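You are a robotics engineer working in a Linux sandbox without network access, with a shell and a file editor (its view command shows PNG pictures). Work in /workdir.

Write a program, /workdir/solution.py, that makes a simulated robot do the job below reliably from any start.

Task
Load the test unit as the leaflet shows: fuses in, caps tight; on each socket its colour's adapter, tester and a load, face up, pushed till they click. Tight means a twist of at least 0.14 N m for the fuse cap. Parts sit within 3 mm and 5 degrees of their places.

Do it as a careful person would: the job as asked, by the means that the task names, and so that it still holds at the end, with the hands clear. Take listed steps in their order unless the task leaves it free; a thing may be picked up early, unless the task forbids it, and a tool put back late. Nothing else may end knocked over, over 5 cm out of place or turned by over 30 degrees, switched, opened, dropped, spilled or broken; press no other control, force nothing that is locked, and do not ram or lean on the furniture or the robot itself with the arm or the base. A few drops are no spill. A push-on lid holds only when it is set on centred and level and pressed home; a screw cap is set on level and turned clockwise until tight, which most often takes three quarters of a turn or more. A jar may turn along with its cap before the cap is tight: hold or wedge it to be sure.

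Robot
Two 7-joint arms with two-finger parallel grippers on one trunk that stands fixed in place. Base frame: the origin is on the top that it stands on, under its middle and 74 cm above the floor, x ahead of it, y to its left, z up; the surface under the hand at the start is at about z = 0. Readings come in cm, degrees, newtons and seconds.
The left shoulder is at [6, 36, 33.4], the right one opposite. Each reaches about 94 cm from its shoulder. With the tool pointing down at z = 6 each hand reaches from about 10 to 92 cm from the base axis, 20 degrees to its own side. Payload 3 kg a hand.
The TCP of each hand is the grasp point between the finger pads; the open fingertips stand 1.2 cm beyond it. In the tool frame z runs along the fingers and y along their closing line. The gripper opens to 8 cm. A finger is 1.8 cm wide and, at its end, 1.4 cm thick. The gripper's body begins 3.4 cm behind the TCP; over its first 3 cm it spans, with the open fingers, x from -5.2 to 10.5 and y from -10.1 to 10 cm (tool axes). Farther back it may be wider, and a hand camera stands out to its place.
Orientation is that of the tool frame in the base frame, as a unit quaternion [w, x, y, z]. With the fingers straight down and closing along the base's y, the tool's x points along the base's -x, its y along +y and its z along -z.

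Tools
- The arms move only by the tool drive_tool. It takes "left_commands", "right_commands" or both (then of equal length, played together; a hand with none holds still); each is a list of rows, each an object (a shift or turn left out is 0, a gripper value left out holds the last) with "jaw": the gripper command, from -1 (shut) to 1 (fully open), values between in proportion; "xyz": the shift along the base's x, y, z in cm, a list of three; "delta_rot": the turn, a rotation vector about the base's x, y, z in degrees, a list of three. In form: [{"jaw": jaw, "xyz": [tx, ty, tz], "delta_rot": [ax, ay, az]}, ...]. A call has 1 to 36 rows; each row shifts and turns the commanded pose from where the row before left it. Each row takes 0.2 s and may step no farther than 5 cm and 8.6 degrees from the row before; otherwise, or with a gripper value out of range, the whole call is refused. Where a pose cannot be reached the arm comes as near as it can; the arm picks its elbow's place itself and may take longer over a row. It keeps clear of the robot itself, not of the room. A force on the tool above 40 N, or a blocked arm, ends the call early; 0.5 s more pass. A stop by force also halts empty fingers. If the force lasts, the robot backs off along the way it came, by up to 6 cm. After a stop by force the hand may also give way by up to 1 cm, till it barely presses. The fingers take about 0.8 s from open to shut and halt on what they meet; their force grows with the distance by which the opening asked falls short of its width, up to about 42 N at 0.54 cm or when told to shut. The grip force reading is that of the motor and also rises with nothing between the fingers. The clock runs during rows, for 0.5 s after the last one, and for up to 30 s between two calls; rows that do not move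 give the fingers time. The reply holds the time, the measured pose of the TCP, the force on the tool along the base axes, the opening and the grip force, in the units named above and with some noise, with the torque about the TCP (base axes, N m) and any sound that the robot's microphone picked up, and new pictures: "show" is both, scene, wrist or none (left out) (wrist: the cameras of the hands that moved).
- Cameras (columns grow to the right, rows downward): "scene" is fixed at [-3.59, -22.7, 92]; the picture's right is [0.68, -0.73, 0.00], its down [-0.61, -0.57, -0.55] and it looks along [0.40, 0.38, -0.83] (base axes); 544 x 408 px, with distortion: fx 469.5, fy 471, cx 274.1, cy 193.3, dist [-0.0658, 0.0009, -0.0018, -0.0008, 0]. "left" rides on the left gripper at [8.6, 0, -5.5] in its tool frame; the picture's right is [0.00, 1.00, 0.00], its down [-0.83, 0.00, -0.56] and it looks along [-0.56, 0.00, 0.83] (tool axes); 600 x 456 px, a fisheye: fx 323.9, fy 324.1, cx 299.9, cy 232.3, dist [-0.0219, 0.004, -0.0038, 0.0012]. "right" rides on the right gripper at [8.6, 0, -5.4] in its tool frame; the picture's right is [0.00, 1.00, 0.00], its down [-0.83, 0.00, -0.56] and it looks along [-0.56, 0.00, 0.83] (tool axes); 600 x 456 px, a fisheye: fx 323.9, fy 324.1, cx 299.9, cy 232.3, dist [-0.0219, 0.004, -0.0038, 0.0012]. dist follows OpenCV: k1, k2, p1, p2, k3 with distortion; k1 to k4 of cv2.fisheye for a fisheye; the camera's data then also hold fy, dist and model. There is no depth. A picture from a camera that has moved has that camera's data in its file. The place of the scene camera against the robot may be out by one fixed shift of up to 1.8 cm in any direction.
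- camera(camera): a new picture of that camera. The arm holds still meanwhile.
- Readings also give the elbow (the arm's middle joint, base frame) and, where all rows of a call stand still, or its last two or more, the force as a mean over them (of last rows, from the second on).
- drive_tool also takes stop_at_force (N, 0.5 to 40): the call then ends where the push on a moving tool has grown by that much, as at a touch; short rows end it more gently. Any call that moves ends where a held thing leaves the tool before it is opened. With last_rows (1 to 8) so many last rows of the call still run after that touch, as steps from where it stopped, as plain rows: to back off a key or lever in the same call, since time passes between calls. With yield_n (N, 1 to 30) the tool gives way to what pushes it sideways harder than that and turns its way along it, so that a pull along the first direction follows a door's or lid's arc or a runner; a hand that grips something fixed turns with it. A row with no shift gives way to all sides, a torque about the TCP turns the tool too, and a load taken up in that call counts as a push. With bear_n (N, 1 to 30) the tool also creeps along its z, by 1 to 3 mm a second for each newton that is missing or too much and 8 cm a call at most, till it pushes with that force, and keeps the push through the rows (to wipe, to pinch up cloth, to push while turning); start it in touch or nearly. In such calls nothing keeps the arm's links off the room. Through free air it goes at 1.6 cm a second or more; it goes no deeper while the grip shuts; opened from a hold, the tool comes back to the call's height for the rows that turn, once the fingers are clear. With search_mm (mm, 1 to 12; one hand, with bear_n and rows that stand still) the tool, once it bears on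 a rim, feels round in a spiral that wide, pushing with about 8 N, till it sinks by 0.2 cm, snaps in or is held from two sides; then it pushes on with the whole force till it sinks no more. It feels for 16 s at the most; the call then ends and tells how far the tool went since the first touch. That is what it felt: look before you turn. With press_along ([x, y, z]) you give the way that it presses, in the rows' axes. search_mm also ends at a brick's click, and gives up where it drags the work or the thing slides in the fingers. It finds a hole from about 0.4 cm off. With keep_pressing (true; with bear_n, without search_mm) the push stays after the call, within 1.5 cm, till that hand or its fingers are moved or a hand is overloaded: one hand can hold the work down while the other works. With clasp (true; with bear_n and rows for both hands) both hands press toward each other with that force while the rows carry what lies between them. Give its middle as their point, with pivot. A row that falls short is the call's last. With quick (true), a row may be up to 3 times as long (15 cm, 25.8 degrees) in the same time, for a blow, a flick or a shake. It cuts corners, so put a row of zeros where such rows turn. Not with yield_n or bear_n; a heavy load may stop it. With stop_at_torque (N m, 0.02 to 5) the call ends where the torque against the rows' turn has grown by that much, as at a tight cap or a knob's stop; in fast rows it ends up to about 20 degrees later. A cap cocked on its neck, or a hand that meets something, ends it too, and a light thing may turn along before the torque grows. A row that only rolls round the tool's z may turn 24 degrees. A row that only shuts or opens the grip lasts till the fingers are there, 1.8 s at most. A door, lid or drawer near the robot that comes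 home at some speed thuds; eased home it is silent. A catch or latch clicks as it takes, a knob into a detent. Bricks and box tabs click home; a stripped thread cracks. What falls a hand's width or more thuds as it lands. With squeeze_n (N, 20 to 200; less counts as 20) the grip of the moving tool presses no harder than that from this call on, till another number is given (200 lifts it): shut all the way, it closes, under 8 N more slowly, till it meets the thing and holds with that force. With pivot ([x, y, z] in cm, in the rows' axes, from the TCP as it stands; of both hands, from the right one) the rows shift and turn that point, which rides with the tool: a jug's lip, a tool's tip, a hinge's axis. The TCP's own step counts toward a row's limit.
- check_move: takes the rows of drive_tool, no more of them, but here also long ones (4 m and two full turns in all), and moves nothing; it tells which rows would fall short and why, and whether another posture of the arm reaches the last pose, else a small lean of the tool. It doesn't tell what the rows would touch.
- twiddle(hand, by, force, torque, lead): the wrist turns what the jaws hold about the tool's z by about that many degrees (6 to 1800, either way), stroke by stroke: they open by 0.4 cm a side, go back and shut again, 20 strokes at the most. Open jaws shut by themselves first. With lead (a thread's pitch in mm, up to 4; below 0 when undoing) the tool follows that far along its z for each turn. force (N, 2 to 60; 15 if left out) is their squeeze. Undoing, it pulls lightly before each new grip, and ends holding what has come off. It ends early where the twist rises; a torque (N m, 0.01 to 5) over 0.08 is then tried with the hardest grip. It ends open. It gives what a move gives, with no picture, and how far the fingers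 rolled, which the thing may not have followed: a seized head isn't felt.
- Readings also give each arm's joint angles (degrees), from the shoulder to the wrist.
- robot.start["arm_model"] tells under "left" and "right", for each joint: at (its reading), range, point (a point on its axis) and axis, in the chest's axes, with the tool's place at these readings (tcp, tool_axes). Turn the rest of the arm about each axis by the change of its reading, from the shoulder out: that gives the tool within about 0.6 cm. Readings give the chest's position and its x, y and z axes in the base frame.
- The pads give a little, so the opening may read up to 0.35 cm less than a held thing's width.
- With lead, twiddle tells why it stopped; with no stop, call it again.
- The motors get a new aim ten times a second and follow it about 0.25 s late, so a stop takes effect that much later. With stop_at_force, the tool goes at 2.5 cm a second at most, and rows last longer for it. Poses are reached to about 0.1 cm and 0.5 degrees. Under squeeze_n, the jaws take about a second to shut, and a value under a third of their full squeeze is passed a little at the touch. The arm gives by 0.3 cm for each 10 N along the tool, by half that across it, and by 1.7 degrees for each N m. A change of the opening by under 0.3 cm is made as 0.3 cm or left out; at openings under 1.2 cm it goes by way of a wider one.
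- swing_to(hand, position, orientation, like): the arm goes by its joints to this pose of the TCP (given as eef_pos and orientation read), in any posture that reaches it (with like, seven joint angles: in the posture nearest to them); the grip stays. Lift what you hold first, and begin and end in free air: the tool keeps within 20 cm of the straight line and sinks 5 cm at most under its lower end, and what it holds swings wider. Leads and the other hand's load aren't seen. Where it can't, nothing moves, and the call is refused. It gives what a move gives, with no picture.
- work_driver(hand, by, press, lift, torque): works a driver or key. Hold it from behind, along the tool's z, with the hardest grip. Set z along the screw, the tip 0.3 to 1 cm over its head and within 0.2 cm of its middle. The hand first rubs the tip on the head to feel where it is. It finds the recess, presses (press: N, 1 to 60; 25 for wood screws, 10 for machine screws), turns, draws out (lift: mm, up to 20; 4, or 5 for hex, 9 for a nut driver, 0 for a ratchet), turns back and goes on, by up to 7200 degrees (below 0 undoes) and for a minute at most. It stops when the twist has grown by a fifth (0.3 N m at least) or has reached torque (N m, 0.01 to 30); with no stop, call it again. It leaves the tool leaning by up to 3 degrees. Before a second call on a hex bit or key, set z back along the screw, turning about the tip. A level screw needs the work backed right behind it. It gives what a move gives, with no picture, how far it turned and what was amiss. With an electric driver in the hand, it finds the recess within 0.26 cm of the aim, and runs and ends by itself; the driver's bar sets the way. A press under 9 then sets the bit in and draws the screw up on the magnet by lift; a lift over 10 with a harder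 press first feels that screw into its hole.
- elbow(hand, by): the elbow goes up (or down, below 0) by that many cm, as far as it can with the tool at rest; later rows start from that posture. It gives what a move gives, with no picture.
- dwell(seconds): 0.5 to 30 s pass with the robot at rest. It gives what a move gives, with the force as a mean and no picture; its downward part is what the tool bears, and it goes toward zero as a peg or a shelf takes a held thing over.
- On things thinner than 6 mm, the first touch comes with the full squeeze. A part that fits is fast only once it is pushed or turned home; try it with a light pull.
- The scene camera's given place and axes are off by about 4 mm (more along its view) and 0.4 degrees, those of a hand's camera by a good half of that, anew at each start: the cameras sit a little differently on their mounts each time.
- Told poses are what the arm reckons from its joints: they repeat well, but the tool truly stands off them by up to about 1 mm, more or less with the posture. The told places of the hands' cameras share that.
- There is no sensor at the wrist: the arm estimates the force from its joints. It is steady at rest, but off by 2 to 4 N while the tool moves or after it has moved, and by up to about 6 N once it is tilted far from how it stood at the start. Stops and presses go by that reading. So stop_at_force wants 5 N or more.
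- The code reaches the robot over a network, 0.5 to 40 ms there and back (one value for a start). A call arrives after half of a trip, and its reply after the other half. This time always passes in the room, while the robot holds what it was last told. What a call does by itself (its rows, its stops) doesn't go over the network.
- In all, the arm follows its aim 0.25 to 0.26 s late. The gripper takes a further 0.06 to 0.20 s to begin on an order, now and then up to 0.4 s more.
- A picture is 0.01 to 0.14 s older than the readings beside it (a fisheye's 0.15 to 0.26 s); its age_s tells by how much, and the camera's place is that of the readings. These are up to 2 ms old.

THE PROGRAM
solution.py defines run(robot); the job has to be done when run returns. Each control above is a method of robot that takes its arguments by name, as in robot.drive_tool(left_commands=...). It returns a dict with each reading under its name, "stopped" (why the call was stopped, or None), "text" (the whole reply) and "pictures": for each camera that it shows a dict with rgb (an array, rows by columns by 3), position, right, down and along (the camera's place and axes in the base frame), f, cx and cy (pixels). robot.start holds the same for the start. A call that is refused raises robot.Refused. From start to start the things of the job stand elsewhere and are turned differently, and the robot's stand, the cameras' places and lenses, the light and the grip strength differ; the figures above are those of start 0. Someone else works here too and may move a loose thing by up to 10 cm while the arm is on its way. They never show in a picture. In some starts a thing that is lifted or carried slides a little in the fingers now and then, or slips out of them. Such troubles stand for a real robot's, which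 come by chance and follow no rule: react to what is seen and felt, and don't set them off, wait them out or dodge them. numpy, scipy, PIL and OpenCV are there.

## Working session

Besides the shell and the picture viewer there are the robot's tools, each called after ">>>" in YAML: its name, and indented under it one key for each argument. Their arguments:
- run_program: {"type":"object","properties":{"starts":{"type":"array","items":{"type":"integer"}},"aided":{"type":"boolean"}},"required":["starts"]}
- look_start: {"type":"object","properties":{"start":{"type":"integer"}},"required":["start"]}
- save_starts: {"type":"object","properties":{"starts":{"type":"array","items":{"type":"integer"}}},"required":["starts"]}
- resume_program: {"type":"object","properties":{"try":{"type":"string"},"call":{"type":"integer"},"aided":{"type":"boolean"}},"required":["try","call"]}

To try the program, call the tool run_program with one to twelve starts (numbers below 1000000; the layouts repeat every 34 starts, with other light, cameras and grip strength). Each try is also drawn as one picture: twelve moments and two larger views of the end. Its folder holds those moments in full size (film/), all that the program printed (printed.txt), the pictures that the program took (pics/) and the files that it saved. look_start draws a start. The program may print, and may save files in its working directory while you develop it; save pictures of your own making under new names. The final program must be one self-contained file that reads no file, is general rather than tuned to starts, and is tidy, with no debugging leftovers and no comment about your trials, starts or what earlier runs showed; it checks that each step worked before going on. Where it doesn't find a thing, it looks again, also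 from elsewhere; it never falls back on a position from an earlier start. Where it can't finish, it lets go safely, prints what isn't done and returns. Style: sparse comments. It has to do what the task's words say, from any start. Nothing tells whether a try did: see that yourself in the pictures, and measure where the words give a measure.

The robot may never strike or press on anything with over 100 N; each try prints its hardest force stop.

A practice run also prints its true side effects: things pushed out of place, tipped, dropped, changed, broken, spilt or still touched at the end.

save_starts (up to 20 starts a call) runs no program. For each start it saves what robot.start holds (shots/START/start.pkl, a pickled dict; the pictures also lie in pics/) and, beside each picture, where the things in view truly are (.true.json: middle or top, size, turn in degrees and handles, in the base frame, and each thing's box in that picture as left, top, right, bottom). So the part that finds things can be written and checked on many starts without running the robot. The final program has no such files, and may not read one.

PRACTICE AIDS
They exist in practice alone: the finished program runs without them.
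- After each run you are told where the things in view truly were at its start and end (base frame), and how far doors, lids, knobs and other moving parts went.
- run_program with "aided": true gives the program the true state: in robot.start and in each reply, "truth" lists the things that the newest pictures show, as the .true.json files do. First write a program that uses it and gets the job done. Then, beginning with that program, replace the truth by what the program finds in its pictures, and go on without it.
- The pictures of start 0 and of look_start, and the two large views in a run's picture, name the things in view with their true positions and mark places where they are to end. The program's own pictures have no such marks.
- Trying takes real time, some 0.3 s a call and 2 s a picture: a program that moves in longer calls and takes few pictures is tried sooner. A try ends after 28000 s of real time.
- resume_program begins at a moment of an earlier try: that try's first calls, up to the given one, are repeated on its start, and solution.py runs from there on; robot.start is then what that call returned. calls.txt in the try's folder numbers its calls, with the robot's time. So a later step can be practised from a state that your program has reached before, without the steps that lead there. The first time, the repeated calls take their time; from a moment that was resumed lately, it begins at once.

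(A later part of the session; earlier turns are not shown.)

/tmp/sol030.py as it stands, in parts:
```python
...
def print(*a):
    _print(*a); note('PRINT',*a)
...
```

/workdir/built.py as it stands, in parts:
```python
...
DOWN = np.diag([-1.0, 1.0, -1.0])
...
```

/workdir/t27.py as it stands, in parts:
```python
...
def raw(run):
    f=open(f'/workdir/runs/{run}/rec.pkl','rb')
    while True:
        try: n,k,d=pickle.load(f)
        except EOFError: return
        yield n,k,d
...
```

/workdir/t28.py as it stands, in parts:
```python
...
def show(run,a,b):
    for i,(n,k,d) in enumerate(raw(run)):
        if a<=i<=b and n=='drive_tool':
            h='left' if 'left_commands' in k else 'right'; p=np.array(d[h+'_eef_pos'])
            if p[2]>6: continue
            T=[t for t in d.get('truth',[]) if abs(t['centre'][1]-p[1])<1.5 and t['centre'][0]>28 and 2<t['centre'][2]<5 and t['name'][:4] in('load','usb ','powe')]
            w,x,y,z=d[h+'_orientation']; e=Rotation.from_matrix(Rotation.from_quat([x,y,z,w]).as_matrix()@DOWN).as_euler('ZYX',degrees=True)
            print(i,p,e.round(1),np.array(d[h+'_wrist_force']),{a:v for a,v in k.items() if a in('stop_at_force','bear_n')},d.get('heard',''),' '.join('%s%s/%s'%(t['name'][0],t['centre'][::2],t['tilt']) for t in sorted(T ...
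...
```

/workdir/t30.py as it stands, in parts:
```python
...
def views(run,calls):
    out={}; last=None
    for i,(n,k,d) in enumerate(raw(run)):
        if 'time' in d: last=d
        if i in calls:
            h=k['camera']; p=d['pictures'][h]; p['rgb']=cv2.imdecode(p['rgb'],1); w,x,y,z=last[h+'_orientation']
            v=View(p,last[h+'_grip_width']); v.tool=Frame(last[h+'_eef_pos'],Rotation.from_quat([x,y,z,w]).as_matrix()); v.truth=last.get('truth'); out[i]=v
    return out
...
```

```bash
cd /workdir && cat src/p_job.py
```

```text
# Camera places in the unit's frame, with the hand's yaw and pitch.
SURVEY = [(-5, -30, 32, 30, 20), (-22, -28, 32, 15, 24), (-22, -9, 32, 0, 24), (-5, -14, 27, 65, 12),
          (-5, -6, 32, 0, 20), (-5, 14, 27, -65, 12), (-22, 9, 32, 0, 24), (-22, 28, 32, -15, 24),
          (-5, 30, 32, -30, 20)]
SURVEY_SHIFTS = ((0, 0, 0), (2, 5, 1), (-3, -5, 1))
RESTS_ON = {"cap": "fuse", "tester": "adapter", "load": "tester"}
CAP_TRAVEL = 0.47
TRIES = 5


class Job:
    def __init__(self, robot):
        self.robot, self.arms = robot, [Arm(robot, side) for side in ("left", "right")]
        self.arm = self.room = self.plan = self.held = self.hold = None
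        self.surveys, self.stale, self.gripping, self.doubted, self.done = 0, False, False, [], set()

    def check_grip(self):
        if self.held and ("left the tool" in (self.arm.reply["stopped"] or "") or self.arm.read("grip_width") < 0.5):
            lost, self.held, self.stale = self.held, None, True
            note("LOST", lost, self.room.unit.local(self.arm.frame.origin))  #DBG
            raise Failed(f"the {lost} slipped out")

    def check(self, stopped):
        """Whether a touch that was asked for ended the move. Any other stop is a failure."""
        self.check_grip()
        if stopped and "asked" not in stopped:
            raise Failed(f"the arm stopped: {stopped[:60]}")
        return bool(stopped)

    def go(self, *poses, **options):
        return self.check(self.arm.move(*poses, **options))

    def travel(self, goal, **options):
        """Goes over all that stands on the table to a pose, and tells whether the arm got there."""
        points = hand_points(8.0 if options.get("opening") == 8 else 5.0)[::2]
        if self.held:
            points = np.vstack([points, Frame.tool(self.hold).local(self.held.points)])
        self.check(self.arm.unwind())
        for _ in range(3):
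            way = self.plan.route(goal, points) if self.plan else self.arm.arc(self.arm.pose, goal)
            stopped = self.arm.move(*way, **options)
            self.check(None if stopped == "out of reach" else stopped)
            self.check(self.arm.unwind())
            if not stopped:
                return True
        return False

    def get_above(self, pose, **options):
        """Goes to where the hand comes down from, and tells whether it can go on to the pose."""
        if self.travel(hover(pose), **options) and self.arm.can_follow(descent(pose)[1:]):
            return True
        note("unreachable", pose)  #DBG
        self.plan.avoid.append(pose)
        return False

    def come_down(self, pose, grasp, force):
        if self.go(pose, stop_at_force=force, rest=1) and self.arm.frame.origin[2] > pose[2] + 0.3:
            self.plan.avoid.append(grasp)
            self.stale = True
            raise Failed("something is in the hand's way")

    def rise(self):
        if self.arm.pose[2] < CARRY - 1:
            self.go(*descent(self.arm.pose)[1::-1])

    def shut(self, squeeze):
        self.gripping = True
        self.check(self.arm.send([{"jaw": -1}], squeeze_n=squeeze))
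        return self.arm.read("grip_width")

    def let_go(self, by=1.0):
        self.held, self.gripping = None, False
        self.check(self.arm.send([{"jaw": min(8, self.arm.read("grip_width") + by) / 4 - 1}]))

    def glimpse_unit(self):
        views = [View(picture) for picture in self.robot.start["pictures"].values()]
        for bearing in (40, 15, -10, 60):
            score, unit = max((find_unit([view]) for view in views), key=lambda found: found[0])
            note("unit", score, unit and unit.origin)  #DBG
            if score > 0.35:
                return unit
            for arm in self.arms:
                arm.stand_by(bearing, 20)
            views = [View(self.robot.camera(camera="scene")["pictures"]["scene"])] + [arm.look() for arm in self.arms]
        raise Failed("the test unit was not found")

    def locate(self):
        """Takes the arm that is nearest to the unit, parks the other and measures the unit and the camera."""
        unit, support = self.glimpse_unit(), 0
        self.arm, idle = sorted(self.arms, key=lambda arm: np.linalg.norm(arm.shoulder - unit.origin))
        idle.stand_by(35)
        self.arm.stand_by()
        while support < 0.5 - 0.03 * self.surveys:
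            if self.surveys > len(SURVEY_SHIFTS):
                raise Failed("the test unit could not be measured")
            views = self.look_round(unit)
            unit = find_unit(views)[1] or unit
            found, mount, support = calibrate(views, unit)
            note("cal", found.origin, found.yaw, support)  #DBG
        for view in views:
            view.camera = view.told @ mount
        self.arm.mount, self.room = mount, Room(found, self.arms)
        self.plan = Planner(self.arm, self.room)
        self.take_stock(views)

    def look_round(self, unit):
        views, shift = [], SURVEY_SHIFTS[self.surveys % len(SURVEY_SHIFTS)]
        self.surveys += 1
        for *place, yaw, pitch in SURVEY:
            angles = unit.yaw + yaw, pitch, 0
            pose = np.r_[unit(np.add(place, shift)) - Frame.tool((0, 0, 0, *angles))(CAMERA_IN_TOOL), angles]
            if self.arm.reaches(pose) and self.travel(pose, opening=8, rest=1):
                views.append(self.arm.look())
        if len(views) < 3:
            raise Failed("the table could not be looked over")
        return views

    def take_stock(self, views=None):
        """Finds the parts that are not fitted yet; where some are missing, it looks again from other places."""
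        room = self.room
        for _ in SURVEY_SHIFTS:
            views = views or self.look_round(room.unit)
            wanted = collections.Counter(
                (kind, COLOURS[channel] if kind in ("adapter", "tester") else None)
                for kind in KINDS for channel in range(4) if (kind, channel) not in room.fitted)
            corners = room.unit.origin[:2] + ((-42, -45), (22, 45))
            found = [part for sort in wanted for part in find_parts(views, *sort, *corners)]
            room.loose = []
            for part in sorted(found, key=lambda part: -part.score):
                if part.score > 0.52 and wanted[part.kind, part.colour] and room.has_place_for(part):
                    wanted[part.kind, part.colour] -= 1
                    room.loose.append(part.settled(room.unit.yaw))
            room.map_clutter(views)
            views, self.stale = None, False
            note("stock", len(room.loose), dict(+wanted))  #DBG
            if not wanted.total():
                return

    def pick(self, part, home):
        """Takes a loose part, and tells whether it can be fitted as it is held."""
        for _ in range(6):
            grip = self.plan.grip(part, home, 45)
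            if not grip:
                raise Failed(f"no room to take the {part}")
            pose = tool_at(part.frame, grip.hold)
            note("pick", part, self.room.unit.local(part.middle)[:2], grip.cost, grip.hold, grip.opening, grip.direct)  #DBG
            if self.get_above(pose, opening=grip.opening):
                break
        else:
            raise Failed(f"the {part} is out of reach")
        self.come_down(raised(pose, LOOK_HEIGHT), pose, 12)
        frame, support = fit_flat(part.shape, [self.arm.look()], part.frame, (0.3, 0.3, 0.07, 3), (12, 7, 4, 3, 2))
        note("low", support, part.frame.local(frame.origin), frame.yaw - part.frame.yaw)  #DBG
        if support > 0.42:
            part.frame = frame if part.nose else Frame(frame.origin, part.frame.axes)
        elif all(np.linalg.norm(part.middle - place) > 0.7 for place in self.doubted):
            self.doubted.append(part.middle)
            self.stale = True
            raise Failed(f"the {part} is not where it was")
        pose = tool_at(part.frame, grip.hold)
        self.go(raised(pose, LOOK_HEIGHT - 0.3))
        self.come_down(pose, pose, 9)
        square = self.take(part, grip.hold, grip.opening)
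        self.room.loose.remove(part)
        self.rise()
        return grip.direct and square

    def take(self, part, hold, opening):
        """Shuts the fingers on a part, and tells whether they hold it square across."""
        x, _, z = part.frame.local(self.arm.frame.origin)
        width, least = self.shut(200 if part.nose else 30), 2 * part.size[1][1]
        note("shut", width, x, z)  #DBG
        if not least - 0.35 < width < opening - 0.2:
            self.stale = True
            self.let_go(opening - width)
            raise Failed(f"the {part} was missed")
        self.held, self.hold = part, np.array([x, 0, z, 90 * round(hold[3] / 90) if part.nose else 0, hold[4], 0])
        return width < least + 0.25

    def put_down(self, home):
        """Stands the held part on a free place, from where it can be taken for its home."""
        part, opening = self.held, round(min(8, self.arm.read("grip_width") + 1.2), 1)
        for _ in range(6):
            spot = self.plan.spot(part, self.hold, opening, home)
            if spot and self.get_above(tool_at(spot, self.hold), rest=1):
                break
        else:
            raise Failed(f"no free place for the {part}")
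        self.feel_hold(self.arm.look())
        pose = tool_at(spot, self.hold)
        note("put", part, self.room.unit.local(spot.origin)[:2], spot.yaw)  #DBG
        self.go(raised(pose, LOOK_HEIGHT), raised(pose, 1.2))
        self.go(raised(pose, -0.1), step=0.2, stop_at_force=6)
        self.let_go(1.2)
        part.frame = spot
        self.room.loose.append(part)
        self.rise()

    def feel_hold(self, view):
        """Looks whether the part has slid down or tipped between the fingers."""
        def hold(step):
            return self.hold + (0, 0, step[0], 0, step[1], 0)

        if self.held.kind == "fuse":
            return
        tool = view.camera.inverse() @ view.tool
        step, support = fit(self.held.shape, [view], lambda step, _: tool @ Frame.tool(hold(step)).inverse(),
                            (0.2, 3), (20, 12, 7, 4, 3), 1)
        note("hand", support, step)  #DBG
        if support > 0.3 and (step[0] > 0.12 or abs(step[1]) > 3.2):
            self.hold = hold(step)

    def sight(self, kind, channel, mark, pitch):
        """Looks down at a point of a channel. Returns the view and the part's home as this view shows it."""
        unit, height = self.room.unit, 12.5 if KINDS[kind].nose else 16
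        x, _, z = Frame.tool((0, 0, height, 0, pitch, 0))(CAMERA_IN_TOOL)
        x = min(5.5, mark - x - (z - 5) * math.tan(math.radians(27 - pitch)))
        if not self.travel(tool_at(unit, (x, CHANNEL_Y[channel], height, 0, pitch, 0)), rest=1):
            raise Failed("the channel is out of reach")
        view, near = self.arm.look(), range(max(0, channel - 1), min(4, channel + 2))
        seen, support = fit_flat(unit_shape(near), [view], unit, (0.15, 0.15, 0.1, 0.3), (8, 4, 3, 2))
        shift = unit.inverse() @ self.plan.home(kind, channel)
        note("sight", support, (unit @ shift).local((seen @ shift).origin), seen.yaw - unit.yaw)  #DBG
        return view, (seen if support > 0.4 else unit) @ shift

    def aim(self, part, channel):
        """The held part's home, measured in the same picture as the part itself."""
        below = self.room.fitted.get((RESTS_ON.get(part.kind), channel)) if part.nose else None
        mark = self.room.unit.local(below.middle)[0] if below else 2 if part.nose else 4.2
        view, home = self.sight(part.kind, channel, mark, self.hold[4])
        self.feel_hold(view)
        if below:
            port = Frame((below.size[0][0], 0, 0))
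            seen, support = fit_flat(below.shape, [view], home @ port.inverse(), (0.15, 0.1, 0.04, 1), (8, 4, 3, 2))
            note("below", support, home.local((seen @ port).origin), seen.yaw - home.yaw)  #DBG
            if support > 0.4:
                home = seen @ port
        return home

    def set_in(self, part, home):
        """Brings the held part home along its way in, and tells whether it got there. If not, it backs out."""
        depth, beyond, rim = {"fuse": (2.3, -0.55, -1.2), "cap": (1.8, 0.15, -0.45)}.get(
            part.kind, (part.nose, 0.9, 0.28 - part.nose))
        way = home.axes[:, 0] if part.nose else -home.axes[:, 2]
        goal = raised(tool_at(home, self.hold), 0.06 if part.nose else 0)

        def along(distance):
            return goal + np.r_[way * distance, 0, 0, 0]

        def reached():
            return (self.arm.frame.origin - goal[:3]) @ way

        start = along(-depth - 0.6)
        self.go(raised(start, self.arm.pose[2] - start[2]), raised(start, 2.5))
        self.come_down(start, start, 10)
        self.go(along(-depth - 0.3), rest=1)
        self.push(way, depth + 0.3 + beyond, 24 if part.nose else 7)
        note("at", part, home.local(self.arm.frame.origin) - self.hold[:3])  #DBG
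        if reached() < rim:
            self.arm.send([{}], bear_n=24 if part.nose else 6, search_mm=4, press_along=way.tolist())
            note("search", home.local(self.arm.frame.origin) - self.hold[:3], self.arm.reply.get("heard"))  #DBG
            self.check_grip()
        if part.nose and reached() > rim and not self.arm.clicked:
            self.push(way, 1.5, 30)
        inside = reached() > rim
        self.go(self.arm.pose + np.r_[way * (0 if inside else -depth - 0.6 - reached()), 0, 0, 0])
        return inside

    def push(self, way, distance, force):
        """Pushes slowly until the force is met."""
        self.arm.move(self.arm.pose + np.r_[way * distance, 0, 0, 0], step=0.2, stop_at_force=force)
        note("push", self.room.unit.local(self.arm.frame.origin) - self.hold[:3], self.arm.reply.get("heard"), (self.arm.reply["stopped"] or "-")[30:70])  #DBG
        self.check_grip()

    def bring(self, part, channel):
        home = self.plan.home(part.kind, channel)
        for other in self.plan.blockers(part, home):
            self.pick(other, None)
            self.put_down(None)
        for _ in range(3):
            if self.pick(part, home):
                break
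            self.put_down(home)
        else:
            raise Failed(f"no good grip on the {part}")
        for offset in (0, 0.15, -0.15):
            part.frame = self.aim(part, channel)
            if self.set_in(part, part.frame @ Frame((0, 0, offset) if part.nose else (offset, 0, 0))):
                self.room.fitted[part.kind, channel] = part
                return self.let_go()
            self.rise()
        raise Failed(f"the {part} does not go in")

    def screw(self, home):
        """Turns the cap clockwise, stroke by stroke, until two strokes running end against a rising twist."""
        upright, tight = tool_at(home, (0, 0, 2.25, 38, 0, 0)), 0
        self.go(upright - (0, 0, 0, 38, 0, 0))
        for _ in range(24):
            self.go(upright, spin=20)
            self.shut(30)
            stopped = self.go(upright - (0, 0, 0, 76, 0, 0), spin=6 if tight else 13, stop_at_torque=0.25)
            twist = self.arm.read("moment")[2]
            trace.append("%d%s%.2f" % (wrap(upright[3] - self.arm.pose[3]), "!" if stopped else ":", twist))  #DBG
            tight = tight + 1 if stopped or twist > 0.27 else 0
            self.let_go()
            if tight == 2:
                break
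        self.go(upright - (0, 0, 0, 38, 0, 0), spin=20)
        note("screw", " ".join(trace)); trace.clear()  #DBG
        return tight == 2

    def inspect(self, part, channel):
        """Whether a part that was set in is seen to be all the way home. If it is gone, it counts as loose again."""
        self.rise()
        mark = self.room.unit.local(self.plan.home(part.kind, channel)(part.centre))[0]
        view, home = self.sight(part.kind, channel, mark, np.clip(self.arm.pose[4], 0, 25))
        if part.kind == "fuse":
            end, panel = (view.sample(view.rgb, view.pixel(home(np.insert(circle(radius), 2, z, 1)))).mean()
                          for radius, z in ((0.25, 3.8), (1.8, 1.65)))
            there = seated = end > 1.3 * panel
            note("seen", end, panel)  #DBG
        else:
            home = home @ Frame((0, 0, 0 if part.nose else -CAP_TRAVEL))
            spread = (0.4, 0.1, 0.05, 1) if part.nose else (0.03, 0.05, 0.4, 1)
            part.frame, support = fit_flat(part.shape, [view], home, spread, (10, 6, 4, 3, 2))
            x, _, z = home.local(part.frame.origin)
            there, seated = support > 0.35, x > -0.48 if part.nose else z < 0.17
            note("seen", support, home.local(part.frame.origin))  #DBG
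        if not there:
            del self.room.fitted[part.kind, channel]
            self.stale = True
            raise Failed(f"the {part} is not in its place")
        return seated

    def take_again(self, part, frame):
        """Brings the open fingers down round a part that is set in."""
        hold, opening = np.array([*part.grip, 0, 0, 0]), 2 * part.size[1][1] + 1.2
        pose = tool_at(frame, hold)
        if not self.get_above(pose, opening=opening):
            raise Failed(f"the {part} is out of reach")
        self.come_down(raised(pose, LOOK_HEIGHT), pose, 12)
        self.come_down(pose, pose, 9)
        return hold, opening

    def secure(self, part, channel, in_hand):
        """Screws a cap tight, and makes sure that a part is home."""
        home = part.frame if in_hand else self.plan.home(part.kind, channel)
        if part.kind == "cap":
            if not in_hand:
                self.inspect(part, channel)
                self.take_again(part, home)
            if not self.screw(home):
                raise Failed("the cap does not get tight")
        if self.inspect(part, channel):
            return
        if part.nose:
            self.take(part, *self.take_again(part, part.frame))
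            self.held = None
            self.push(home.axes[:, 0], 2, 30)
            self.let_go()
        if not self.inspect(part, channel):
            raise Failed(f"the {part} is not all the way home")

    def choose(self, kind, channels):
        """The part and the channel that are easiest to do next."""
        pairs = [(len(self.plan.blockers(part, self.plan.home(kind, channel))), channel, part)
                 for channel in channels for part in self.room.loose
                 if part.kind == kind and part.colour in (None, COLOURS[channel])]
        if not pairs:
            self.stale = True
            raise Failed(f"no {kind} was found")
        pairs.sort(key=lambda pair: pair[:2])
        best, limit = pairs[0], 5
        for pair in pairs:
            grip = self.plan.grip(pair[2], self.plan.home(kind, pair[1]), limit - 3 * pair[0])
            if grip:
                best, limit = pair, grip.cost + 3 * pair[0] - 0.5
        return best[2], best[1]

    def fit_all(self, kind):
        fitted = self.room.fitted
        tries = {channel: 0 for channel in range(4) if kind not in RESTS_ON or (RESTS_ON[kind], channel) in self.done}
        while tries:
            channels = [channel for channel in tries if (kind, channel) in fitted]
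            channels = channels or [channel for channel in tries if tries[channel] == min(tries.values())]
            channel = channels[0]
            try:
                self.recover()
                new = (kind, channel) not in fitted
                if new:
                    part, channel = self.choose(kind, channels)
                    self.bring(part, channel)
                self.secure(fitted[kind, channel], channel, new)
                self.done.add((kind, channel))
                del tries[channel]
            except (Failed, self.robot.Refused) as why:
                print(f"{COLOURS[channel]} channel, {kind}: {why}")
                tries[channel] += 1
                if tries[channel] == TRIES:
                    del tries[channel]

    def recover(self):
        """Gets the hand up and empty, and the list of loose parts up to date."""
        if self.gripping and not self.held:
            self.let_go()
        self.rise()
        if self.held:
            self.put_down(None)
        if self.stale:
            self.take_stock()

    def finish(self):
        """Leaves the hand empty and clear of the work."""
        for _ in range(3 if self.room else 0):
            try:
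                self.stale = False
                self.recover()
                if self.travel(tool_at(self.room.unit, (-5, 0, 30, 0, 0, 0))):
                    return
            except (Failed, self.robot.Refused) as why:
                print("Clearing the hand:", why)


def run(robot):
    job = Job(robot)
    try:
        job.locate()
        for kind in KINDS:
            job.fit_all(kind)
    except (Failed, robot.Refused) as why:
        print("Stopped:", why)
    job.finish()
    left = [f"{kind} of the {COLOURS[channel]} channel" for kind in KINDS for channel in range(4)
            if (kind, channel) not in job.done]
    print("Not done: " + ", ".join(left) if left else "The test unit is loaded.")
```

```bash
cd /workdir && cat devtail.py full.py ld.py lg.py t33.py t27.py t30.py; python3 lg.py 030_start0 780 870; python3 t33.py 030_start0 819 823
```

```text
import pickle as _pk, time as _tm
np.set_printoptions(precision=2, suppress=True, linewidth=220)
class Recorder:
    def __init__(s, robot):
        s.r = robot; s.start = robot.start; s.Refused = robot.Refused; s.f = open('rec.pkl', 'wb'); s.n = 0; s.last = robot.start; s.t0 = _tm.time()
        s.put('start', {}, robot.start)
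    def put(s, name, k, reply):
        d = dict(reply)
        if d.get('pictures'):
            d['pictures'] = {c: dict(p, rgb=cv2.imencode('.png', p['rgb'], [cv2.IMWRITE_PNG_COMPRESSION, 1])[1]) for c, p in d['pictures'].items()}
        _pk.dump((name, k, d), s.f); s.f.flush()
    def __getattr__(s, name):
        def call(**k):
            s.n += 1
            try: reply = getattr(s.r, name)(**k)
            except s.r.Refused as e:
                s.put(name, k, {'refused': str(e)}); note('REFUSED', name, e); raise
            s.put(name, k, reply)
            if 'time' in reply: s.last = reply
            odd = [l[:220] for l in reply.get('text', '').split('\n') if 'out of reach' in l or (l.startswith('stopped') and 'asked' not in l) or (l.startswith('heard') and 'snap' not in l)]
            if odd and name != 'check_move': note('ODD', odd)
            return reply
        return call

trace=[]; REC=[None]; LOG=open('log.txt','w') if __name__!='built' else None
def _f(a):
    if isinstance(a,(float,np.floating)): return '%.2f'%a
    if isinstance(a,(list,tuple)) and any(isinstance(x,str) for x in a): return ' / '.join(map(str,a))
    if isinstance(a,(np.ndarray,list,tuple)): return '['+' '.join(('%.2f'%x).rstrip('0').rstrip('.') for x in np.ravel(a))+']'
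    return str(a)
def note(*a):
    r=REC[0]; LOG.write('%d %.0f '%(r.n,r.last.get('time',0))+' '.join(map(_f,a))+'\n'); LOG.flush()
_print=print
def print(*a):
    _print(*a); note('PRINT',*a)
_run=run
def run(robot):
    REC[0]=Recorder(robot); t0=_tm.process_time()
    try: main(REC[0])
    except Exception as e:
        import traceback; print('CRASH',repr(e),' < '.join('%s:%d'%(f.name,f.lineno) for f in traceback.extract_tb(e.__traceback__)[::-1]))
    finally: print('end t=%s cpu=%.0f calls=%d'%(REC[0].last.get('time'),_tm.process_time()-t0,REC[0].n))
main=_run
import glob,sys,types
def source(): return ''.join(open(f).read() for f in sorted(glob.glob('/workdir/src/*.py')))
open('/workdir/built.py','w').write(source())
sys.path.insert(0,'/workdir')
from built import *
import pickle,time,json
from tools import montage
np.set_printoptions(precision=2,suppress=True,linewidth=200)
def rec(run):
    f=open(glob.glob(f'/workdir/runs/{run}*/rec.pkl')[0] if '_' not in run else f'/workdir/runs/{run}/rec.pkl','rb'); out=[]
    while True:
        try: n,k,d=pickle.load(f)
        except EOFError: return out
        for p in (d.get('pictures') or {}).values(): p['rgb']=cv2.imdecode(p['rgb'],1)
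        out.append((n,k,d))
def pics(R): return [p for n,k,d in R if n=='camera' for p in d['pictures'].values()]
def show(v,rot=True):
    im=np.uint8(np.clip(v.rgb*(.6+.2*v.free[...,None]),0,255))[...,::-1]
    return cv2.rotate(im,cv2.ROTATE_180) if rot else im.copy()
def truths(R,upto=None):
    T={}
    for n,k,d in R[:upto]:
        for t in d.get('truth') or []: T[(t['name'],tuple(t['centre']))]=t
    return list(T.values())
def survey(run,n=9):
    R=rec(run); idx=[i for i,r in enumerate(R) if r[0]=='camera'][:n]
    V=[]
    for i in idx:
        h=R[i][1]['camera']; d=[x[2] for x in R[:i] if 'time' in x[2]][-1]; w,x,y,z=d[h+'_orientation']
        v=View(R[i][2]['pictures'][h],d[h+'_grip_width']); v.tool=Frame(d[h+'_eef_pos'],Rotation.from_quat([x,y,z,w]).as_matrix()); V.append(v)
    return V,truths(R,idx[-1]+1),R
RUNS=sorted([p.split('/')[-2] for p in glob.glob('/workdir/runs/02[4567]*/rec.pkl')],key=lambda r:int(r.split('start')[1]))
def looks(run,skip=9):
    R=rec(run); last=R[0][2]; out=[]
    for i,(n,k,d) in enumerate(R):
        if 'time' in d: last=d
        if n=='camera':
            h=k['camera']; w,x,y,z=last[h+'_orientation']
            out.append((d['pictures'][h],Frame(last[h+'_eef_pos'],Rotation.from_quat([x,y,z,w]).as_matrix()),last[h+'_grip_width'],last.get('truth')))
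    return out[skip:]

def calibrated(run):
    V,T,R=survey(run)
    y=min((20,-20,30),key=lambda y:abs(y-np.mean([t['centre'][1] for t in T if t['name']=='power adapter'])+23.5))
    u,m,sup=calibrate(V,Frame.flat(45.3,y+.3))
    for v in V: v.camera=v.told@m
    return V,T,u,m,sup
def overlay(v,shape,F,level=2,k=3,crop=True,reach=3,pad=25):
    "F in camera axes"
    P,A,Tg,w=shape.match(v,F,reach,level); px=v.lens(F(P))
    im=cv2.resize(np.uint8(255*np.clip(v.rgb/230,0,1)**.7)[...,::-1],None,fx=k,fy=k,interpolation=cv2.INTER_CUBIC)
    for p,t in zip(px,w): cv2.circle(im,tuple(np.int32((p+.5)*k).tolist()),1,(255,0,255) if t>.5 else (255,255,0),-1)
    if crop and len(px):
        a=np.int32(np.maximum(px.min(0)-pad,0)*k); b=np.int32((px.max(0)+pad)*k); im=im[a[1]:b[1],a[0]:b[0]]
    return cv2.rotate(im,cv2.ROTATE_180)
def R_(n): return [r for r in RUNS if r.endswith('start%d'%n)][0]
def ortho(V,lo,hi,z,cell=.1):
    P=grid(np.arange(lo[0],hi[0],cell),np.arange(lo[1],hi[1],cell),[z])[:,:,0]; tot=0; W=1e-3
    for v in V:
        px=v.pixel(P); w=v.sees(px)*(900/((P-v.camera.origin)**2).sum(-1))**3; tot=tot+v.sample(v.rgb,px)*w[...,None]; W=W+w
    return np.uint8(np.clip(tot/W[...,None]*1.2,0,255))[::-1,::-1,::-1].copy()
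def draw(im,p,hi,cell=.1,col=(255,0,255),txt=''):
    (x0,y0,_),(x1,y1,_)=p.size; Q=p.frame([(x0,y0,0),(x1,y0,0),(x1+p.nose,0,0),(x1,y1,0),(x0,y1,0)])[:,:2]
    q=np.int32((np.array(hi)-Q)[:,::-1]/cell); cv2.polylines(im,[q],True,col,1); cv2.putText(im,txt,tuple(q.max(0).tolist()),0,.4,col)
import sys,re
# lg.py run from to [regex]
r=sys.argv[1]; a,b=int(sys.argv[2]),int(sys.argv[3]); pat=sys.argv[4] if len(sys.argv)>4 else '.'
for l in open('/workdir/runs/%s/log.txt'%r):
    n=int(l.split()[0])
    if a<=n<=b and re.search(pat,l): print(l.rstrip()[:230])
from t27 import *
run=sys.argv[1]; want=set(map(int,sys.argv[2:])); last=None
for i,(n,k,d) in enumerate(raw(run)):
    if 'time' in d: last=d
    if i in want:
        h='left' if 'left_commands' in k or k.get('hand')=='left' else 'right'
        print(i,n,last[h+'_eef_pos'],last[h+'_joint angles'],[l[:420] for l in d.get('text',str(d)).split('\n') if not l.startswith(('left_','right_','chest','time','left joints','right joints'))])
from ld import *
import pickle
def raw(run):
    f=open(f'/workdir/runs/{run}/rec.pkl','rb')
    while True:
        try: n,k,d=pickle.load(f)
        except EOFError: return
        yield n,k,d
def yaw(d,h):
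    w,x,y,z=d[h+'_orientation']; return Rotation.from_matrix(Rotation.from_quat([x,y,z,w]).as_matrix()@DOWN).as_euler('ZYX',degrees=True)[0]
if __name__=='__main__':
  for run in sys.argv[1:]:
    last=None; line=[]; cur=None; tot=0
    for i,(n,k,d) in enumerate(raw(run)):
        if n=='drive_tool' and 'stop_at_torque' in k:
            h='left' if 'left_commands' in k else 'right'; p=np.array(d[h+'_eef_pos'])
            def cap(d):
                T=[t for t in d.get('truth',[]) if t['name']=='fuse cap' and np.linalg.norm(np.subtract(t['centre'],p)[:2])<1]
                return T[0] if T else None
            a,b=cap(last),cap(d)
            if cur!=round(p[1]/3): print(' '.join(line),'TOT',tot); line=['%s y%.0f:'%(run,p[1])]; cur=round(p[1]/3); tot=0
            dc=wrap(a['yaw']-b['yaw']) if a and b else np.nan; tot+=dc
            line.append('%.0f/%.0f%s%.2f'%(wrap(yaw(last,h)-yaw(d,h)),dc,'!' if d['stopped'] else ':',d[h+'_moment'][2]-last[h+'_moment'][2]))
            if i<200 and b and len(line)==2: print(b)
        if 'time' in d: last=d
    print(' '.join(line),'TOT',tot)
from t27 import *
import re
def views(run,calls):
    out={}; last=None
    for i,(n,k,d) in enumerate(raw(run)):
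        if 'time' in d: last=d
        if i in calls:
            h=k['camera']; p=d['pictures'][h]; p['rgb']=cv2.imdecode(p['rgb'],1); w,x,y,z=last[h+'_orientation']
            v=View(p,last[h+'_grip_width']); v.tool=Frame(last[h+'_eef_pos'],Rotation.from_quat([x,y,z,w]).as_matrix()); v.truth=last.get('truth'); out[i]=v
    return out
if __name__=='__main__':
    ims=[]
    for run,calls in (('030_start7',(665,685,724,771)),('030_start11',(646,)),('030_start6',(705,762,800))):
        for i,v in views(run,calls).items():
            im=np.uint8(255*np.clip(v.rgb/230,0,1)**.8)[200:456,170:430,::-1]
            im=cv2.resize(cv2.rotate(im,cv2.ROTATE_180),None,fx=1.5,fy=1.5,interpolation=cv2.INTER_CUBIC); cv2.putText(im,'%s %d'%(run[9:],i),(5,15),0,.5,(255,0,255)); ims.append(im)
    cv2.imwrite('v/a.png',np.vstack([np.hstack(ims[:4]),np.hstack(ims[4:])]))
782 1107 shut 2.74 -2.32 0.56
785 1111 sight 0.64 [-0.01 -0.01 0.07] -0.20
785 1111 hand 0.68 [0.02 0.57]
785 1111 below 0.93 [-0.08 -0.08 0.01] 0.29
789 1118 push [-10.78 3.68 3.24] snap  the force on the tool changed by as muc
789 1118 at load [-0.15 0.03 -0.03]
794 1122 sight 0.87 [0.01 -0.05 0.07] -0.05
794 1122 seen 0.83 [-0.2 -0.04 -0]
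794 1122 pick load [-8.48 -29.23] 1.22 [-2.4 0 0.5 0 0 0] 4.30 True
798 1129 low 0.97 [-0.12 -0.08 0.1] -0.28
800 1131 PRINT green channel, load: something is in the hand's way
820 1153 stock 2 {}
820 1153 pick load [10.17 -32.22] 7.49 [-2.4 0 0.68 180 45 0] 4.30 False
822 1170 ODD stopped (left hand): the force on the tool passed its limit at 43 N (the readings are from after the stop); the commanded pose is now the measured one
822 1170 PRINT blue channel, load: the arm stopped: stopped (left hand): the force on the tool passed its limit
823 1170 pick load [10.17 -32.22] 7.49 [-2.4 0 0.68 180 45 0] 4.30 False
827 1179 low 0.80 [-0.02 0.23 0.02] -0.16
830 1183 shut 2.76 -2.39 0.75
834 1187 hand 0.60 [0.54 -3.81]
834 1187 put load [-19 -8.77] 59.92
838 1192 pick load [-20 -10.5] 1.52 [-2.4 0 0.59 0 15 0] 4.30 True
842 1202 low 0.87 [-0.08 -0 0.06] -0.59
845 1206 shut 2.76 -2.47 0.54
848 1210 sight 0.61 [-0.06 -0.05 0.05] -0.08
848 1210 hand 0.67 [0.02 -0.97]
848 1210 below 0.95 [-0.08 -0 0.01] -0.09
852 1217 push [-10.58 -3.73 3.18] snap
852 1217 at load [0.11 0.07 -0.06]
857 1222 sight 0.88 [0.05 -0.03 0.04] -0.04
857 1222 seen 0.92 [-0.23 0.02 0]
857 1222 pick load [-8.52 -29.21] 7.20 [-2.4 0 0.51 160 8 0] 5.20 False
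861 1233 low 0.59 [0.09 0.11 0.03] -0.18
864 1237 shut 2.74 -2.43 0.54
868 1242 hand 0.16 [-0.04 1.22]
868 1242 put load [-21 -12] -0.08
819 swing_to [45.42, 46.89, 23.95] [-19.7, -7.7, 9.3, 140.2, -13.1, 63.7, -32.9] []
823 drive_tool [44.79, -13.43, 13.92] [53.2, 25.2, 2.6, 119.6, -93.3, 34.3, -103.3] ['stops so far: 1, the hardest at 43 N']
```

```bash
cd /workdir && cat > t35.py <<'E'
from t27 import *
run=sys.argv[1]; a,b=map(int,sys.argv[2:4]); last=None
for i,(n,k,d) in enumerate(raw(run)):
    if a<=i<=b:
        h='left' if 'left_commands' in k or k.get('hand')=='left' or k.get('camera')=='left' else 'right'
        if 'time' in d:
            w,x,y,z=d[h+'_orientation']; e=Rotation.from_matrix(Rotation.from_quat([x,y,z,w]).as_matrix()@DOWN).as_euler('ZYX',degrees=True)
            print(i,n,len(k.get(h+'_commands',[])),{q:v for q,v in k.items() if 'commands' not in q and q not in('position','orientation','like','hand')},d['time'],d[h+'_eef_pos'],e,d[h+'_wrist_force'],d[h+'_grip_width'],np.round(d[h+'_joint angles']),d[h+'_elbow'],(d['stopped'] or '')[20:70],d.get('heard') or '')
        else: print(i,n,d.get('text','')[:100])
E
python3 t35.py 030_start0 794 802;python3 t35.py 030_start0 819 828; ls runs/030_start0 runs/030_start0/film; cat runs/030_start0/printed.txt
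```

```text
794 camera taken
795 drive_tool 8 {} 1124.8 [36.08, -9.01, 12.99] [-23.07  -0.07   0.25] [0.7, -1.8, 0.4] 4.34 [ 55.  17.   1. 129.  -1.  34.  34.] [15.69, 21.8, 61.12]  
796 check_move every row is in reach
797 drive_tool 3 {'stop_at_force': 12} 1128.7 [36.1, -9.0, 5.05] [-23.07  -0.09   0.14] [0.8, -1.5, 1.1] 4.34 [ 57.  28.  -0. 128.   0.  24.  33.] [18.19, 17.5, 57.41]  
798 camera taken
799 drive_tool 1 {} 1129.5 [35.95, -9.02, 4.93] [-23.65  -0.09   0.14] [1.1, -2.0, 0.9] 4.34 [ 57.  28.  -0. 128.   0.  24.  33.] [18.19, 17.5, 57.41]  
800 drive_tool 2 {'stop_at_force': 9} 1131.2 [35.98, -9.14, 3.18] [-24.01  -0.23  -0.54] [-0.2, -2.1, 0.8] 4.34 [ 56.  31.   0. 127.   0.  22.  32.] [19.0, 16.71, 56.39] ft hand): the force on the tool changed by as much 
801 drive_tool 3 {} 1132.3 [35.95, -8.99, 13.04] [-24.01   0.05   0.22] [0.5, -1.4, 1.2] 4.34 [ 56.  17.   0. 129.  -0.  34.  33.] [15.5, 21.7, 61.2]  
802 drive_tool 8 {} 1134.4 [45.36, -6.8, 23.94] [29.93 20.01  0.1 ] [-0.6, -2.2, 1.6] 7.99 [ 46.  15.  -4. 112.  23.  61.  59.] [17.6, 24.71, 61.79]  
819 swing_to 0 {} 1152.7 [45.42, 46.89, 23.95] [-29.8   20.26  -0.03] [-0.4, -1.8, 1.8] 7.99 [-20.  -8.   9. 140. -13.  64. -33.] [10.0, 36.0, 65.8]  
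820 camera taken
821 drive_tool 20 {} 1167.6 [46.99, -12.39, 13.03] [-178.25   45.08   -0.27] [1.3, -0.4, 0.5] 4.3 [ 24.  32.  34. 116. -92.  50. -54.] [24.8, 22.4, 56.42]  
822 swing_to 0 {} 1169.6 [44.87, -13.47, 10.37] [109.5   27.05 -40.91] [2.6, 0.5, 2.3] 4.3 [ 54.  30.   2. 118. -97.  34. -99.] [19.3, 17.4, 56.7]  the force on the tool passed its limit at 43 N (t 
823 drive_tool 1 {} 1170.3 [44.79, -13.43, 13.92] [109.1   27.03 -41.51] [1.5, -0.4, 1.1] 4.3 [  53.   25.    3.  120.  -93.   34. -103.] [18.19, 19.02, 58.5]  
824 drive_tool 8 {} 1174.0 [46.94, -12.49, 13.03] [-178.23   44.82   -0.51] [0.9, 0.4, 1.0] 4.3 [ 53.  28.   2. 116. -80.  38. -55.] [19.1, 18.28, 57.51]  
825 check_move every row is in reach
826 drive_tool 4 {'stop_at_force': 12} 1179.1 [54.7, -12.13, 5.28] [-178.29   44.82   -0.66] [-0.1, 0.0, 1.2] 4.3 [ 49.  43.  -1. 103. -86.  32. -54.] [24.29, 15.3, 50.79]  
827 camera taken
828 drive_tool 1 {} 1179.9 [54.68, -11.94, 5.04] [-177.95   45.07   -0.14] [0.4, -0.1, 1.2] 4.3 [ 49.  43.  -2. 103. -88.  32. -52.] [24.3, 15.2, 50.72]  
runs/030_start0:
calls.txt
film
film.png
log.txt
pics
printed.txt
rec.pkl
solution.py

runs/030_start0/film:
00_0s.png
01_60s.png
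02_101s.png
03_160s.png
04_227s.png
05_315s.png
06_434s.png
07_595s.png
08_774s.png
09_956s.png
10_1115s.png
11_1278s.png
blue channel, adapter: the blue adapter slipped out
green channel, tester: the load slipped out
green channel, load: something is in the hand's way
blue channel, load: the arm stopped: stopped (left hand): the force on the tool passed its limit 
The test unit is loaded.
end t=1277.8 cpu=91 calls=893
```

```bash
cd /workdir && cat > t36.py <<'E'
from t27 import *
for run in sys.argv[1:]:
  last=None
  for i,(n,k,d) in enumerate(raw(run)):
    if n=='swing_to':
        h=k['hand']
        w,x,y,z=last[h+'_orientation']; e=Rotation.from_matrix(Rotation.from_quat([x,y,z,w]).as_matrix()@DOWN).as_euler('ZYX',degrees=True)
        if 'time' in d: print(run[4:],i,'%.1f'%(d['time']-last['time']),np.round(last[h+'_eef_pos']),np.round(e),np.round(last[h+'_joint angles']),np.round(d[h+'_joint angles']),'like',np.round(k['like'])[[0,6]],(d['stopped'] or '')[20:50])
        else: print(run,i,d)
    if 'time' in d: last=d
E
python3 t36.py 030_start{0,1,4,7,9,11} | awk 'NR%3==0' | head -60;  python3 t36.py 030_start{0,1,2,3,4,5,6,7,8,9,10,11} | wc -l; python3 - <<'E'
import pickle
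s=pickle.load(open('/workdir/shots/0/start.pkl','rb'))
for k,v in s['arm_model']['left'].items(): print(k,v)
E
```

```text
start0 477 1.8 [20.  8. 13.] [ 30. -15.   0.] [ 23. -21.  54. 171.   6.  26.  99.] [ 50. -14.  18. 170. -23.  27. 119.] like [ 73. 103.] 
start0 529 1.3 [32. 20. 13.] [-0. -0.  0.] [  6. -18.  33. 173.  24.  24.  15.] [ 22. -16.  12. 174.  10.  23.  25.] like [32. 31.] 
start0 577 1.7 [48. 19. 25.] [ 0. 20.  0.] [ 47.   1. -28. 128.   7.  70.  16.] [ 47.   1. -28. 128.   7.  70.  16.] like [19. 19.] 
start0 669 1.5 [31. 10. 13.] [-24.  -0.  -0.] [ 19.  -8.  29. 164.  10.  23.  14.] [ 40.  -7.   6. 164.   2.  23.  20.] like [45. 21.] 
start0 822 2.0 [ 47. -12.  13.] [-178.   45.   -0.] [ 24.  32.  34. 116. -92.  50. -54.] [ 54.  30.   2. 118. -97.  34. -99.] like [  62. -116.]  the force on the tool passed 
start1 23 1.6 [19. -6. 13.] [-30.  -0.  -0.] [ 37.   5.  34. 149.  -7.  27.  47.] [ 69.   4.   3. 149.  -0.  26.  43.] like [72. 42.] 
start1 54 1.8 [51. 24. 16.] [0. 8. 0.] [ 47.   6. -31. 139.   8.  44.   9.] [ 14.   5.   1. 139.   3.  43.  13.] like [15. 15.] 
start1 371 2.7 [46.  9. 16.] [ -0. -15.   0.] [-25.   8.  57. 145. -41.  22.  68.] [ 45.   4. -11. 147. -24.  18.  56.] like [38. 38.] 
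start1 522 3.7 [14.  3. 13.] [-30. -15.  -0.] [130. -19. -62. 166. -71.  27. 103.] [ 52. -12.  22. 171. -36.  11.  80.] like [84. 54.] 
start1 569 2.0 [12. -9. 13.] [-0. -0.  0.] [ 39.   8.  42. 147. -11.  28.  90.] [ 82.   6.   0. 147.  -1.  28.  83.] like [82. 82.] 
start1 596 1.6 [45. 16. 12.] [0. 0. 0.] [ -3.   5.  29. 150.  -6.  26.  31.] [ 26.   4.   2. 150.  -0.  26.  28.] like [27. 27.] 
start1 742 2.3 [27. 11. 13.] [-120.  -15.   -0.] [  23.  -13.   31.  168.   52.   27. -115.] [ 73. -14. -26. 171.  27.  19. -98.] like [ 41. -79.] 
start4 358 1.4 [37. 13. 13.] [120.   0.   0.] [ 29.  25.  29. 120. -19.  39. -50.] [ 56.  22.   2. 121.  -1.  37. -62.] like [ 58. -62.] 
start4 564 1.8 [14.  0. 13.] [-30.  -0.  -0.] [ 41.  -7.  39. 162.  10.  24. 100.] [ 75.  -5.   3. 162.   1.  23. 106.] like [ 78. 107.] 
start4 683 1.4 [17. -0. 13.] [-0. 25. -0.] [ 36.   0.  30. 152.  34.  44.  37.] [ 36.   0.  30. 152.  34.  44.  37.] like [60. 60.] 
start4 776 1.1 [29.  7. 24.] [-15.  24.   0.] [ 26.   1.  29. 132.  26.  58.  54.] [ 26.   1.  29. 132.  26.  58.  54.] like [53. 68.] 
start4 940 1.7 [ 43. -12.  20.] [-65.  12.  -0.] [ -1.  -6.  31. 147.  24.  40.  76.] [ 32.  -6.  -3. 148.  19.  39.  80.] like [27. 92.] 
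start4 990 1.4 [ 59. -47.  13.] [94. 15.  0.] [ 26.  20. -35. 132.  -7.  29. -94.] [  9.  18. -19. 131. -18.  30. -87.] like [  -6. -100.] 
start4 1107 1.7 [ 43. -12.  20.] [-65.  12.   0.] [ -1.  -6.  32. 147.  25.  40.  76.] [ 29.  -6.   1. 148.  20.  38.  79.] like [27. 92.] 
start7 465 2.3 [15. -1. 13.] [-30.   8.  -0.] [ 32.  -9.  47. 162.  35.  25.  77.] [ 83.  -7.  -7. 164.  20.  22.  88.] like [ 71. 101.] 
start7 588 1.9 [ 32. -43.  13.] [14. 15.  0.] [ 17. -20. -34. 170. -27.  43.  -6.] [-17. -17.   6. 171.  -8.  40. -19.] like [-10. -24.] 
start7 693 1.6 [ 30. -16.  13.] [-0. -1.  0.] [ 11. -17.  35. 172.  24.  22.  23.] [ 38. -15.   2. 173.  -1.  21.  40.] like [40. 40.] 
start7 794 3.3 [ 42. -46.  13.] [-180.  -15.   -0.] [-104.   28.   86.  148.  -41.   55. -164.] [ -32.    1.   17.  151.   -6.   43. -190.] like [ -14. -194.] 
start9 105 1.5 [  9. -16.  13.] [75. 55. -0.] [ 48.   3.  31. 155.   2.  77.   3.] [ 70.   3.   9. 155.   3.  77.   2.] like [79.  4.] 
030_start9 164 {'refused': 'it found no way there; nothing moved'}
start9 334 1.5 [12. -6. 13.] [15. -0. -0.] [ 52. -16.  33. 172.  22.  24.  49.] [ 77. -14.   3. 172.   2.  23.  62.] like [79. 64.] 
start9 510 1.6 [ 41. -31.  13.] [0. 0. 0.] [ 34.  -9. -29. 165. -11.  24.  16.] [  8.  -8.  -0. 165.  -1.  23.   8.] like [8. 8.] 
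start9 666 1.8 [33. -9. 13.] [-0.  0.  0.] [  6.  -5.  41. 160.   8.  24.  40.] [ 43.  -4.   3. 160.   1.  24.  45.] like [45. 46.] 
start9 714 1.6 [ 39. -38.  13.] [ 0. 15.  0.] [ 24.  -7. -29. 159.  -7.  42.   1.] [ -3.  -6.  -1. 159.  -2.  42.  -2.] like [-4. -4.] 
start11 165 1.7 [19. -9. 13.] [-0.  8. -0.] [ 38. -18.  31. 171.  32.  32.  39.] [ 66. -16.  -2. 172.  14.  28.  51.] like [60. 60.] 
start11 444 1.6 [ 40. -35.  13.] [29. -0.  0.] [ 26. -12. -28. 168. -14.  23. -18.] [  2. -10.  -1. 168.  -1.  22. -27.] like [  1. -27.] 
start11 479 1.9 [31. -6. 25.] [ 0. 24. -0.] [ 14. -12.  29. 142.  23.  69.  29.] [ 52. -10.  -8. 142.  16.  67.  35.] like [42. 42.] 
start11 637 1.6 [ 39. -42.  13.] [30. 15. -0.] [-44.  -9.  39. 161.  -5.  39. -32.] [-16.  -7.   9. 160. -12.  39. -26.] like [ -5. -34.] 
start11 705 1.6 [ 32. -54.  13.] [-120.   55.   -0.] [-29.   4. -28. 155.  54.  68.  20.] [-51.   4.  -6. 155.  53.  67.  20.] like [-62.  58.] 
190
at [3.0, -48.72, -12.87, 164.37, -10.74, 64.02, -0.84]
range [[-164.0, 164.0], [-99.0, 99.0], [-164.0, 164.0], [6.0, 174.0], [-164.0, 164.0], [-33.0, 179.0], [-209.0, 119.0]]
point [[6.0, 36.0, 0.0], [6.0, 36.0, 0.0], [-17.72, 37.24, 20.85], [-12.32, 38.8, 26.9], [25.72, 40.89, 17.36], [25.72, 40.89, 17.36], [34.52, 41.01, 6.66]]
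axis [[0.0, 0.0, -1.0], [0.0523, 0.9986, 0.0], [0.7505, -0.0393, -0.6597], [-0.0957, 0.9812, -0.1674], [-0.8989, -0.013, 0.438], [-0.0144, 0.9999, 0.0002], [0.0, -0.0002, 1.0]]
slides [False, False, False, False, False, False, False]
tcp [34.52, 41.02, -3.34]
tool_axes [[-1.0, 0.0003, 0.0], [0.0003, 1.0, 0.0002], [0.0, 0.0002, -1.0]]
```

```bash
cd /workdir && python3 t36.py 030_start{0,1,2,3,4,5,6,7,8,9,10,11} > a.txt; python3 - <<'E'
import re
for l in open('/workdir/a.txt'):
    g=re.findall(r'\[([^\]]*)\]',l)
    if len(g)<4: print(l.strip()); continue
    a=[float(x) for x in g[2].split()]; b=[float(x) for x in g[3].split()]
    if abs(a[4])>=95 or float(l.split()[2])>3 or abs(a[4]-b[4])>50: print(l.strip())
E
```

```text
start1 522 3.7 [14.  3. 13.] [-30. -15.  -0.] [130. -19. -62. 166. -71.  27. 103.] [ 52. -12.  22. 171. -36.  11.  80.] like [84. 54.]
start2 674 2.8 [ 34. -50.  13.] [-103.  -15.   -0.] [-83. -35.  82. 169.  48.  28.  54.] [-44. -14.  21. 172. -27.  21. 104.] like [-17.  86.]
start2 682 2.8 [ 36. -43.  13.] [-90. -15.  -0.] [-70. -44.  86. 169.  60.  35.  47.] [-34. -16.  24. 173. -24.  21. 102.] like [-4. 86.]
start7 791 2.8 [ 39. -51.  13.] [-110.  -15.    0.] [-94. -39.  90. 160.  49.  34.  60.] [-46.  -7.  24. 163. -29.  26. 114.] like [-16.  94.]
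start7 794 3.3 [ 42. -46.  13.] [-180.  -15.   -0.] [-104.   28.   86.  148.  -41.   55. -164.] [ -32.    1.   17.  151.   -6.   43. -190.] like [ -14. -194.]
start8 555 2.9 [19.  5. 13.] [  0. -15.   0.] [  5. -36.  86. 167.  54.  26.  40.] [ 46. -12.  23. 169. -31.  18.  98.] like [76. 76.]
030_start9 160 {'refused': 'it found no way there; nothing moved'}
030_start9 162 {'refused': 'it found no way there; nothing moved'}
030_start9 164 {'refused': 'it found no way there; nothing moved'}
030_start9 165 {'refused': 'it found no way there; nothing moved'}
start9 167 3.8 [ 33. -12.  13.] [-15.   0.  -0.] [-70.  20. 103. 161. -41.  31.  85.] [ 36.  -7.   6. 163.   2.  23.  55.] like [41. 57.]
start10 379 3.1 [33. 18. 13.] [ 30. -15.  -0.] [-25. -45.  88. 168.  66.  33.  30.] [ 12. -14.  24. 172. -30.  16.  94.] like [43. 73.]
030_start10 550 {'refused': 'it found no way there; nothing moved'}
start10 557 6.2 [38. 39. 13.] [ 90. -15.   0.] [ 128.   22. -118.  170.   12.   23.   86.] [-32. -15.  33. 170. -17.  23. 105.] like [ 4. 94.]
start10 804 4.1 [24.  7. 13.] [120. -15.   0.] [ -40.   40.   91.  153.  -49.   59. -145.] [  74.   -4.  -15.  156.   -2.   43. -180.] like [  59. -181.]
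```

```bash
cd /workdir && python3 - <<'E'
from t30 import *
V=views('030_start0',(798,861))
cv2.imwrite('v/a.png',np.hstack([show(v) for v in V.values()]))
for t in V[798].truth: print(t['name'],t['centre'],t.get('size'),t.get('yaw'))
E
```

```text
cartridge fuse [49.7, 8.8, 6.1] [1.0, 1.0, 3.8] 74.0
cartridge fuse [49.7, 31.3, 6.1] [1.0, 1.0, 3.8] 168.0
cartridge fuse [49.7, 16.2, 6.1] [1.0, 1.0, 3.8] -78.0
cartridge fuse [49.7, 23.8, 6.1] [1.0, 1.0, 3.8] 146.0
power adapter [43.3, 31.3, 3.2] [4.4, 2.8, 6.6] -90.0
usb tester [37.7, 31.3, 3.1] [2.4, 1.6, 6.6] -90.0
load resistor [32.8, 23.8, 3.1] [2.8, 2.0, 5.2] -90.0
fuse cap [49.7, 8.8, 7.2] [2.8, 2.8, 2.8] -48.0
power adapter [43.3, 23.8, 3.2] [4.4, 2.8, 6.6] -90.0
usb tester [37.7, 23.8, 3.1] [2.4, 1.6, 6.6] -90.0
load resistor [37.0, -9.4, 1.0] [2.8, 2.0, 5.2] -114.0
fuse cap [49.7, 16.3, 7.3] [2.8, 2.8, 2.8] -3.0
power adapter [43.3, 16.3, 3.2] [4.4, 2.8, 6.6] -90.0
usb tester [37.7, 16.3, 3.1] [2.4, 1.6, 6.6] -90.0
load resistor [32.8, 31.3, 3.0] [2.8, 2.0, 5.2] -90.0
fuse cap [49.7, 23.8, 7.2] [2.8, 2.8, 2.8] 145.0
```

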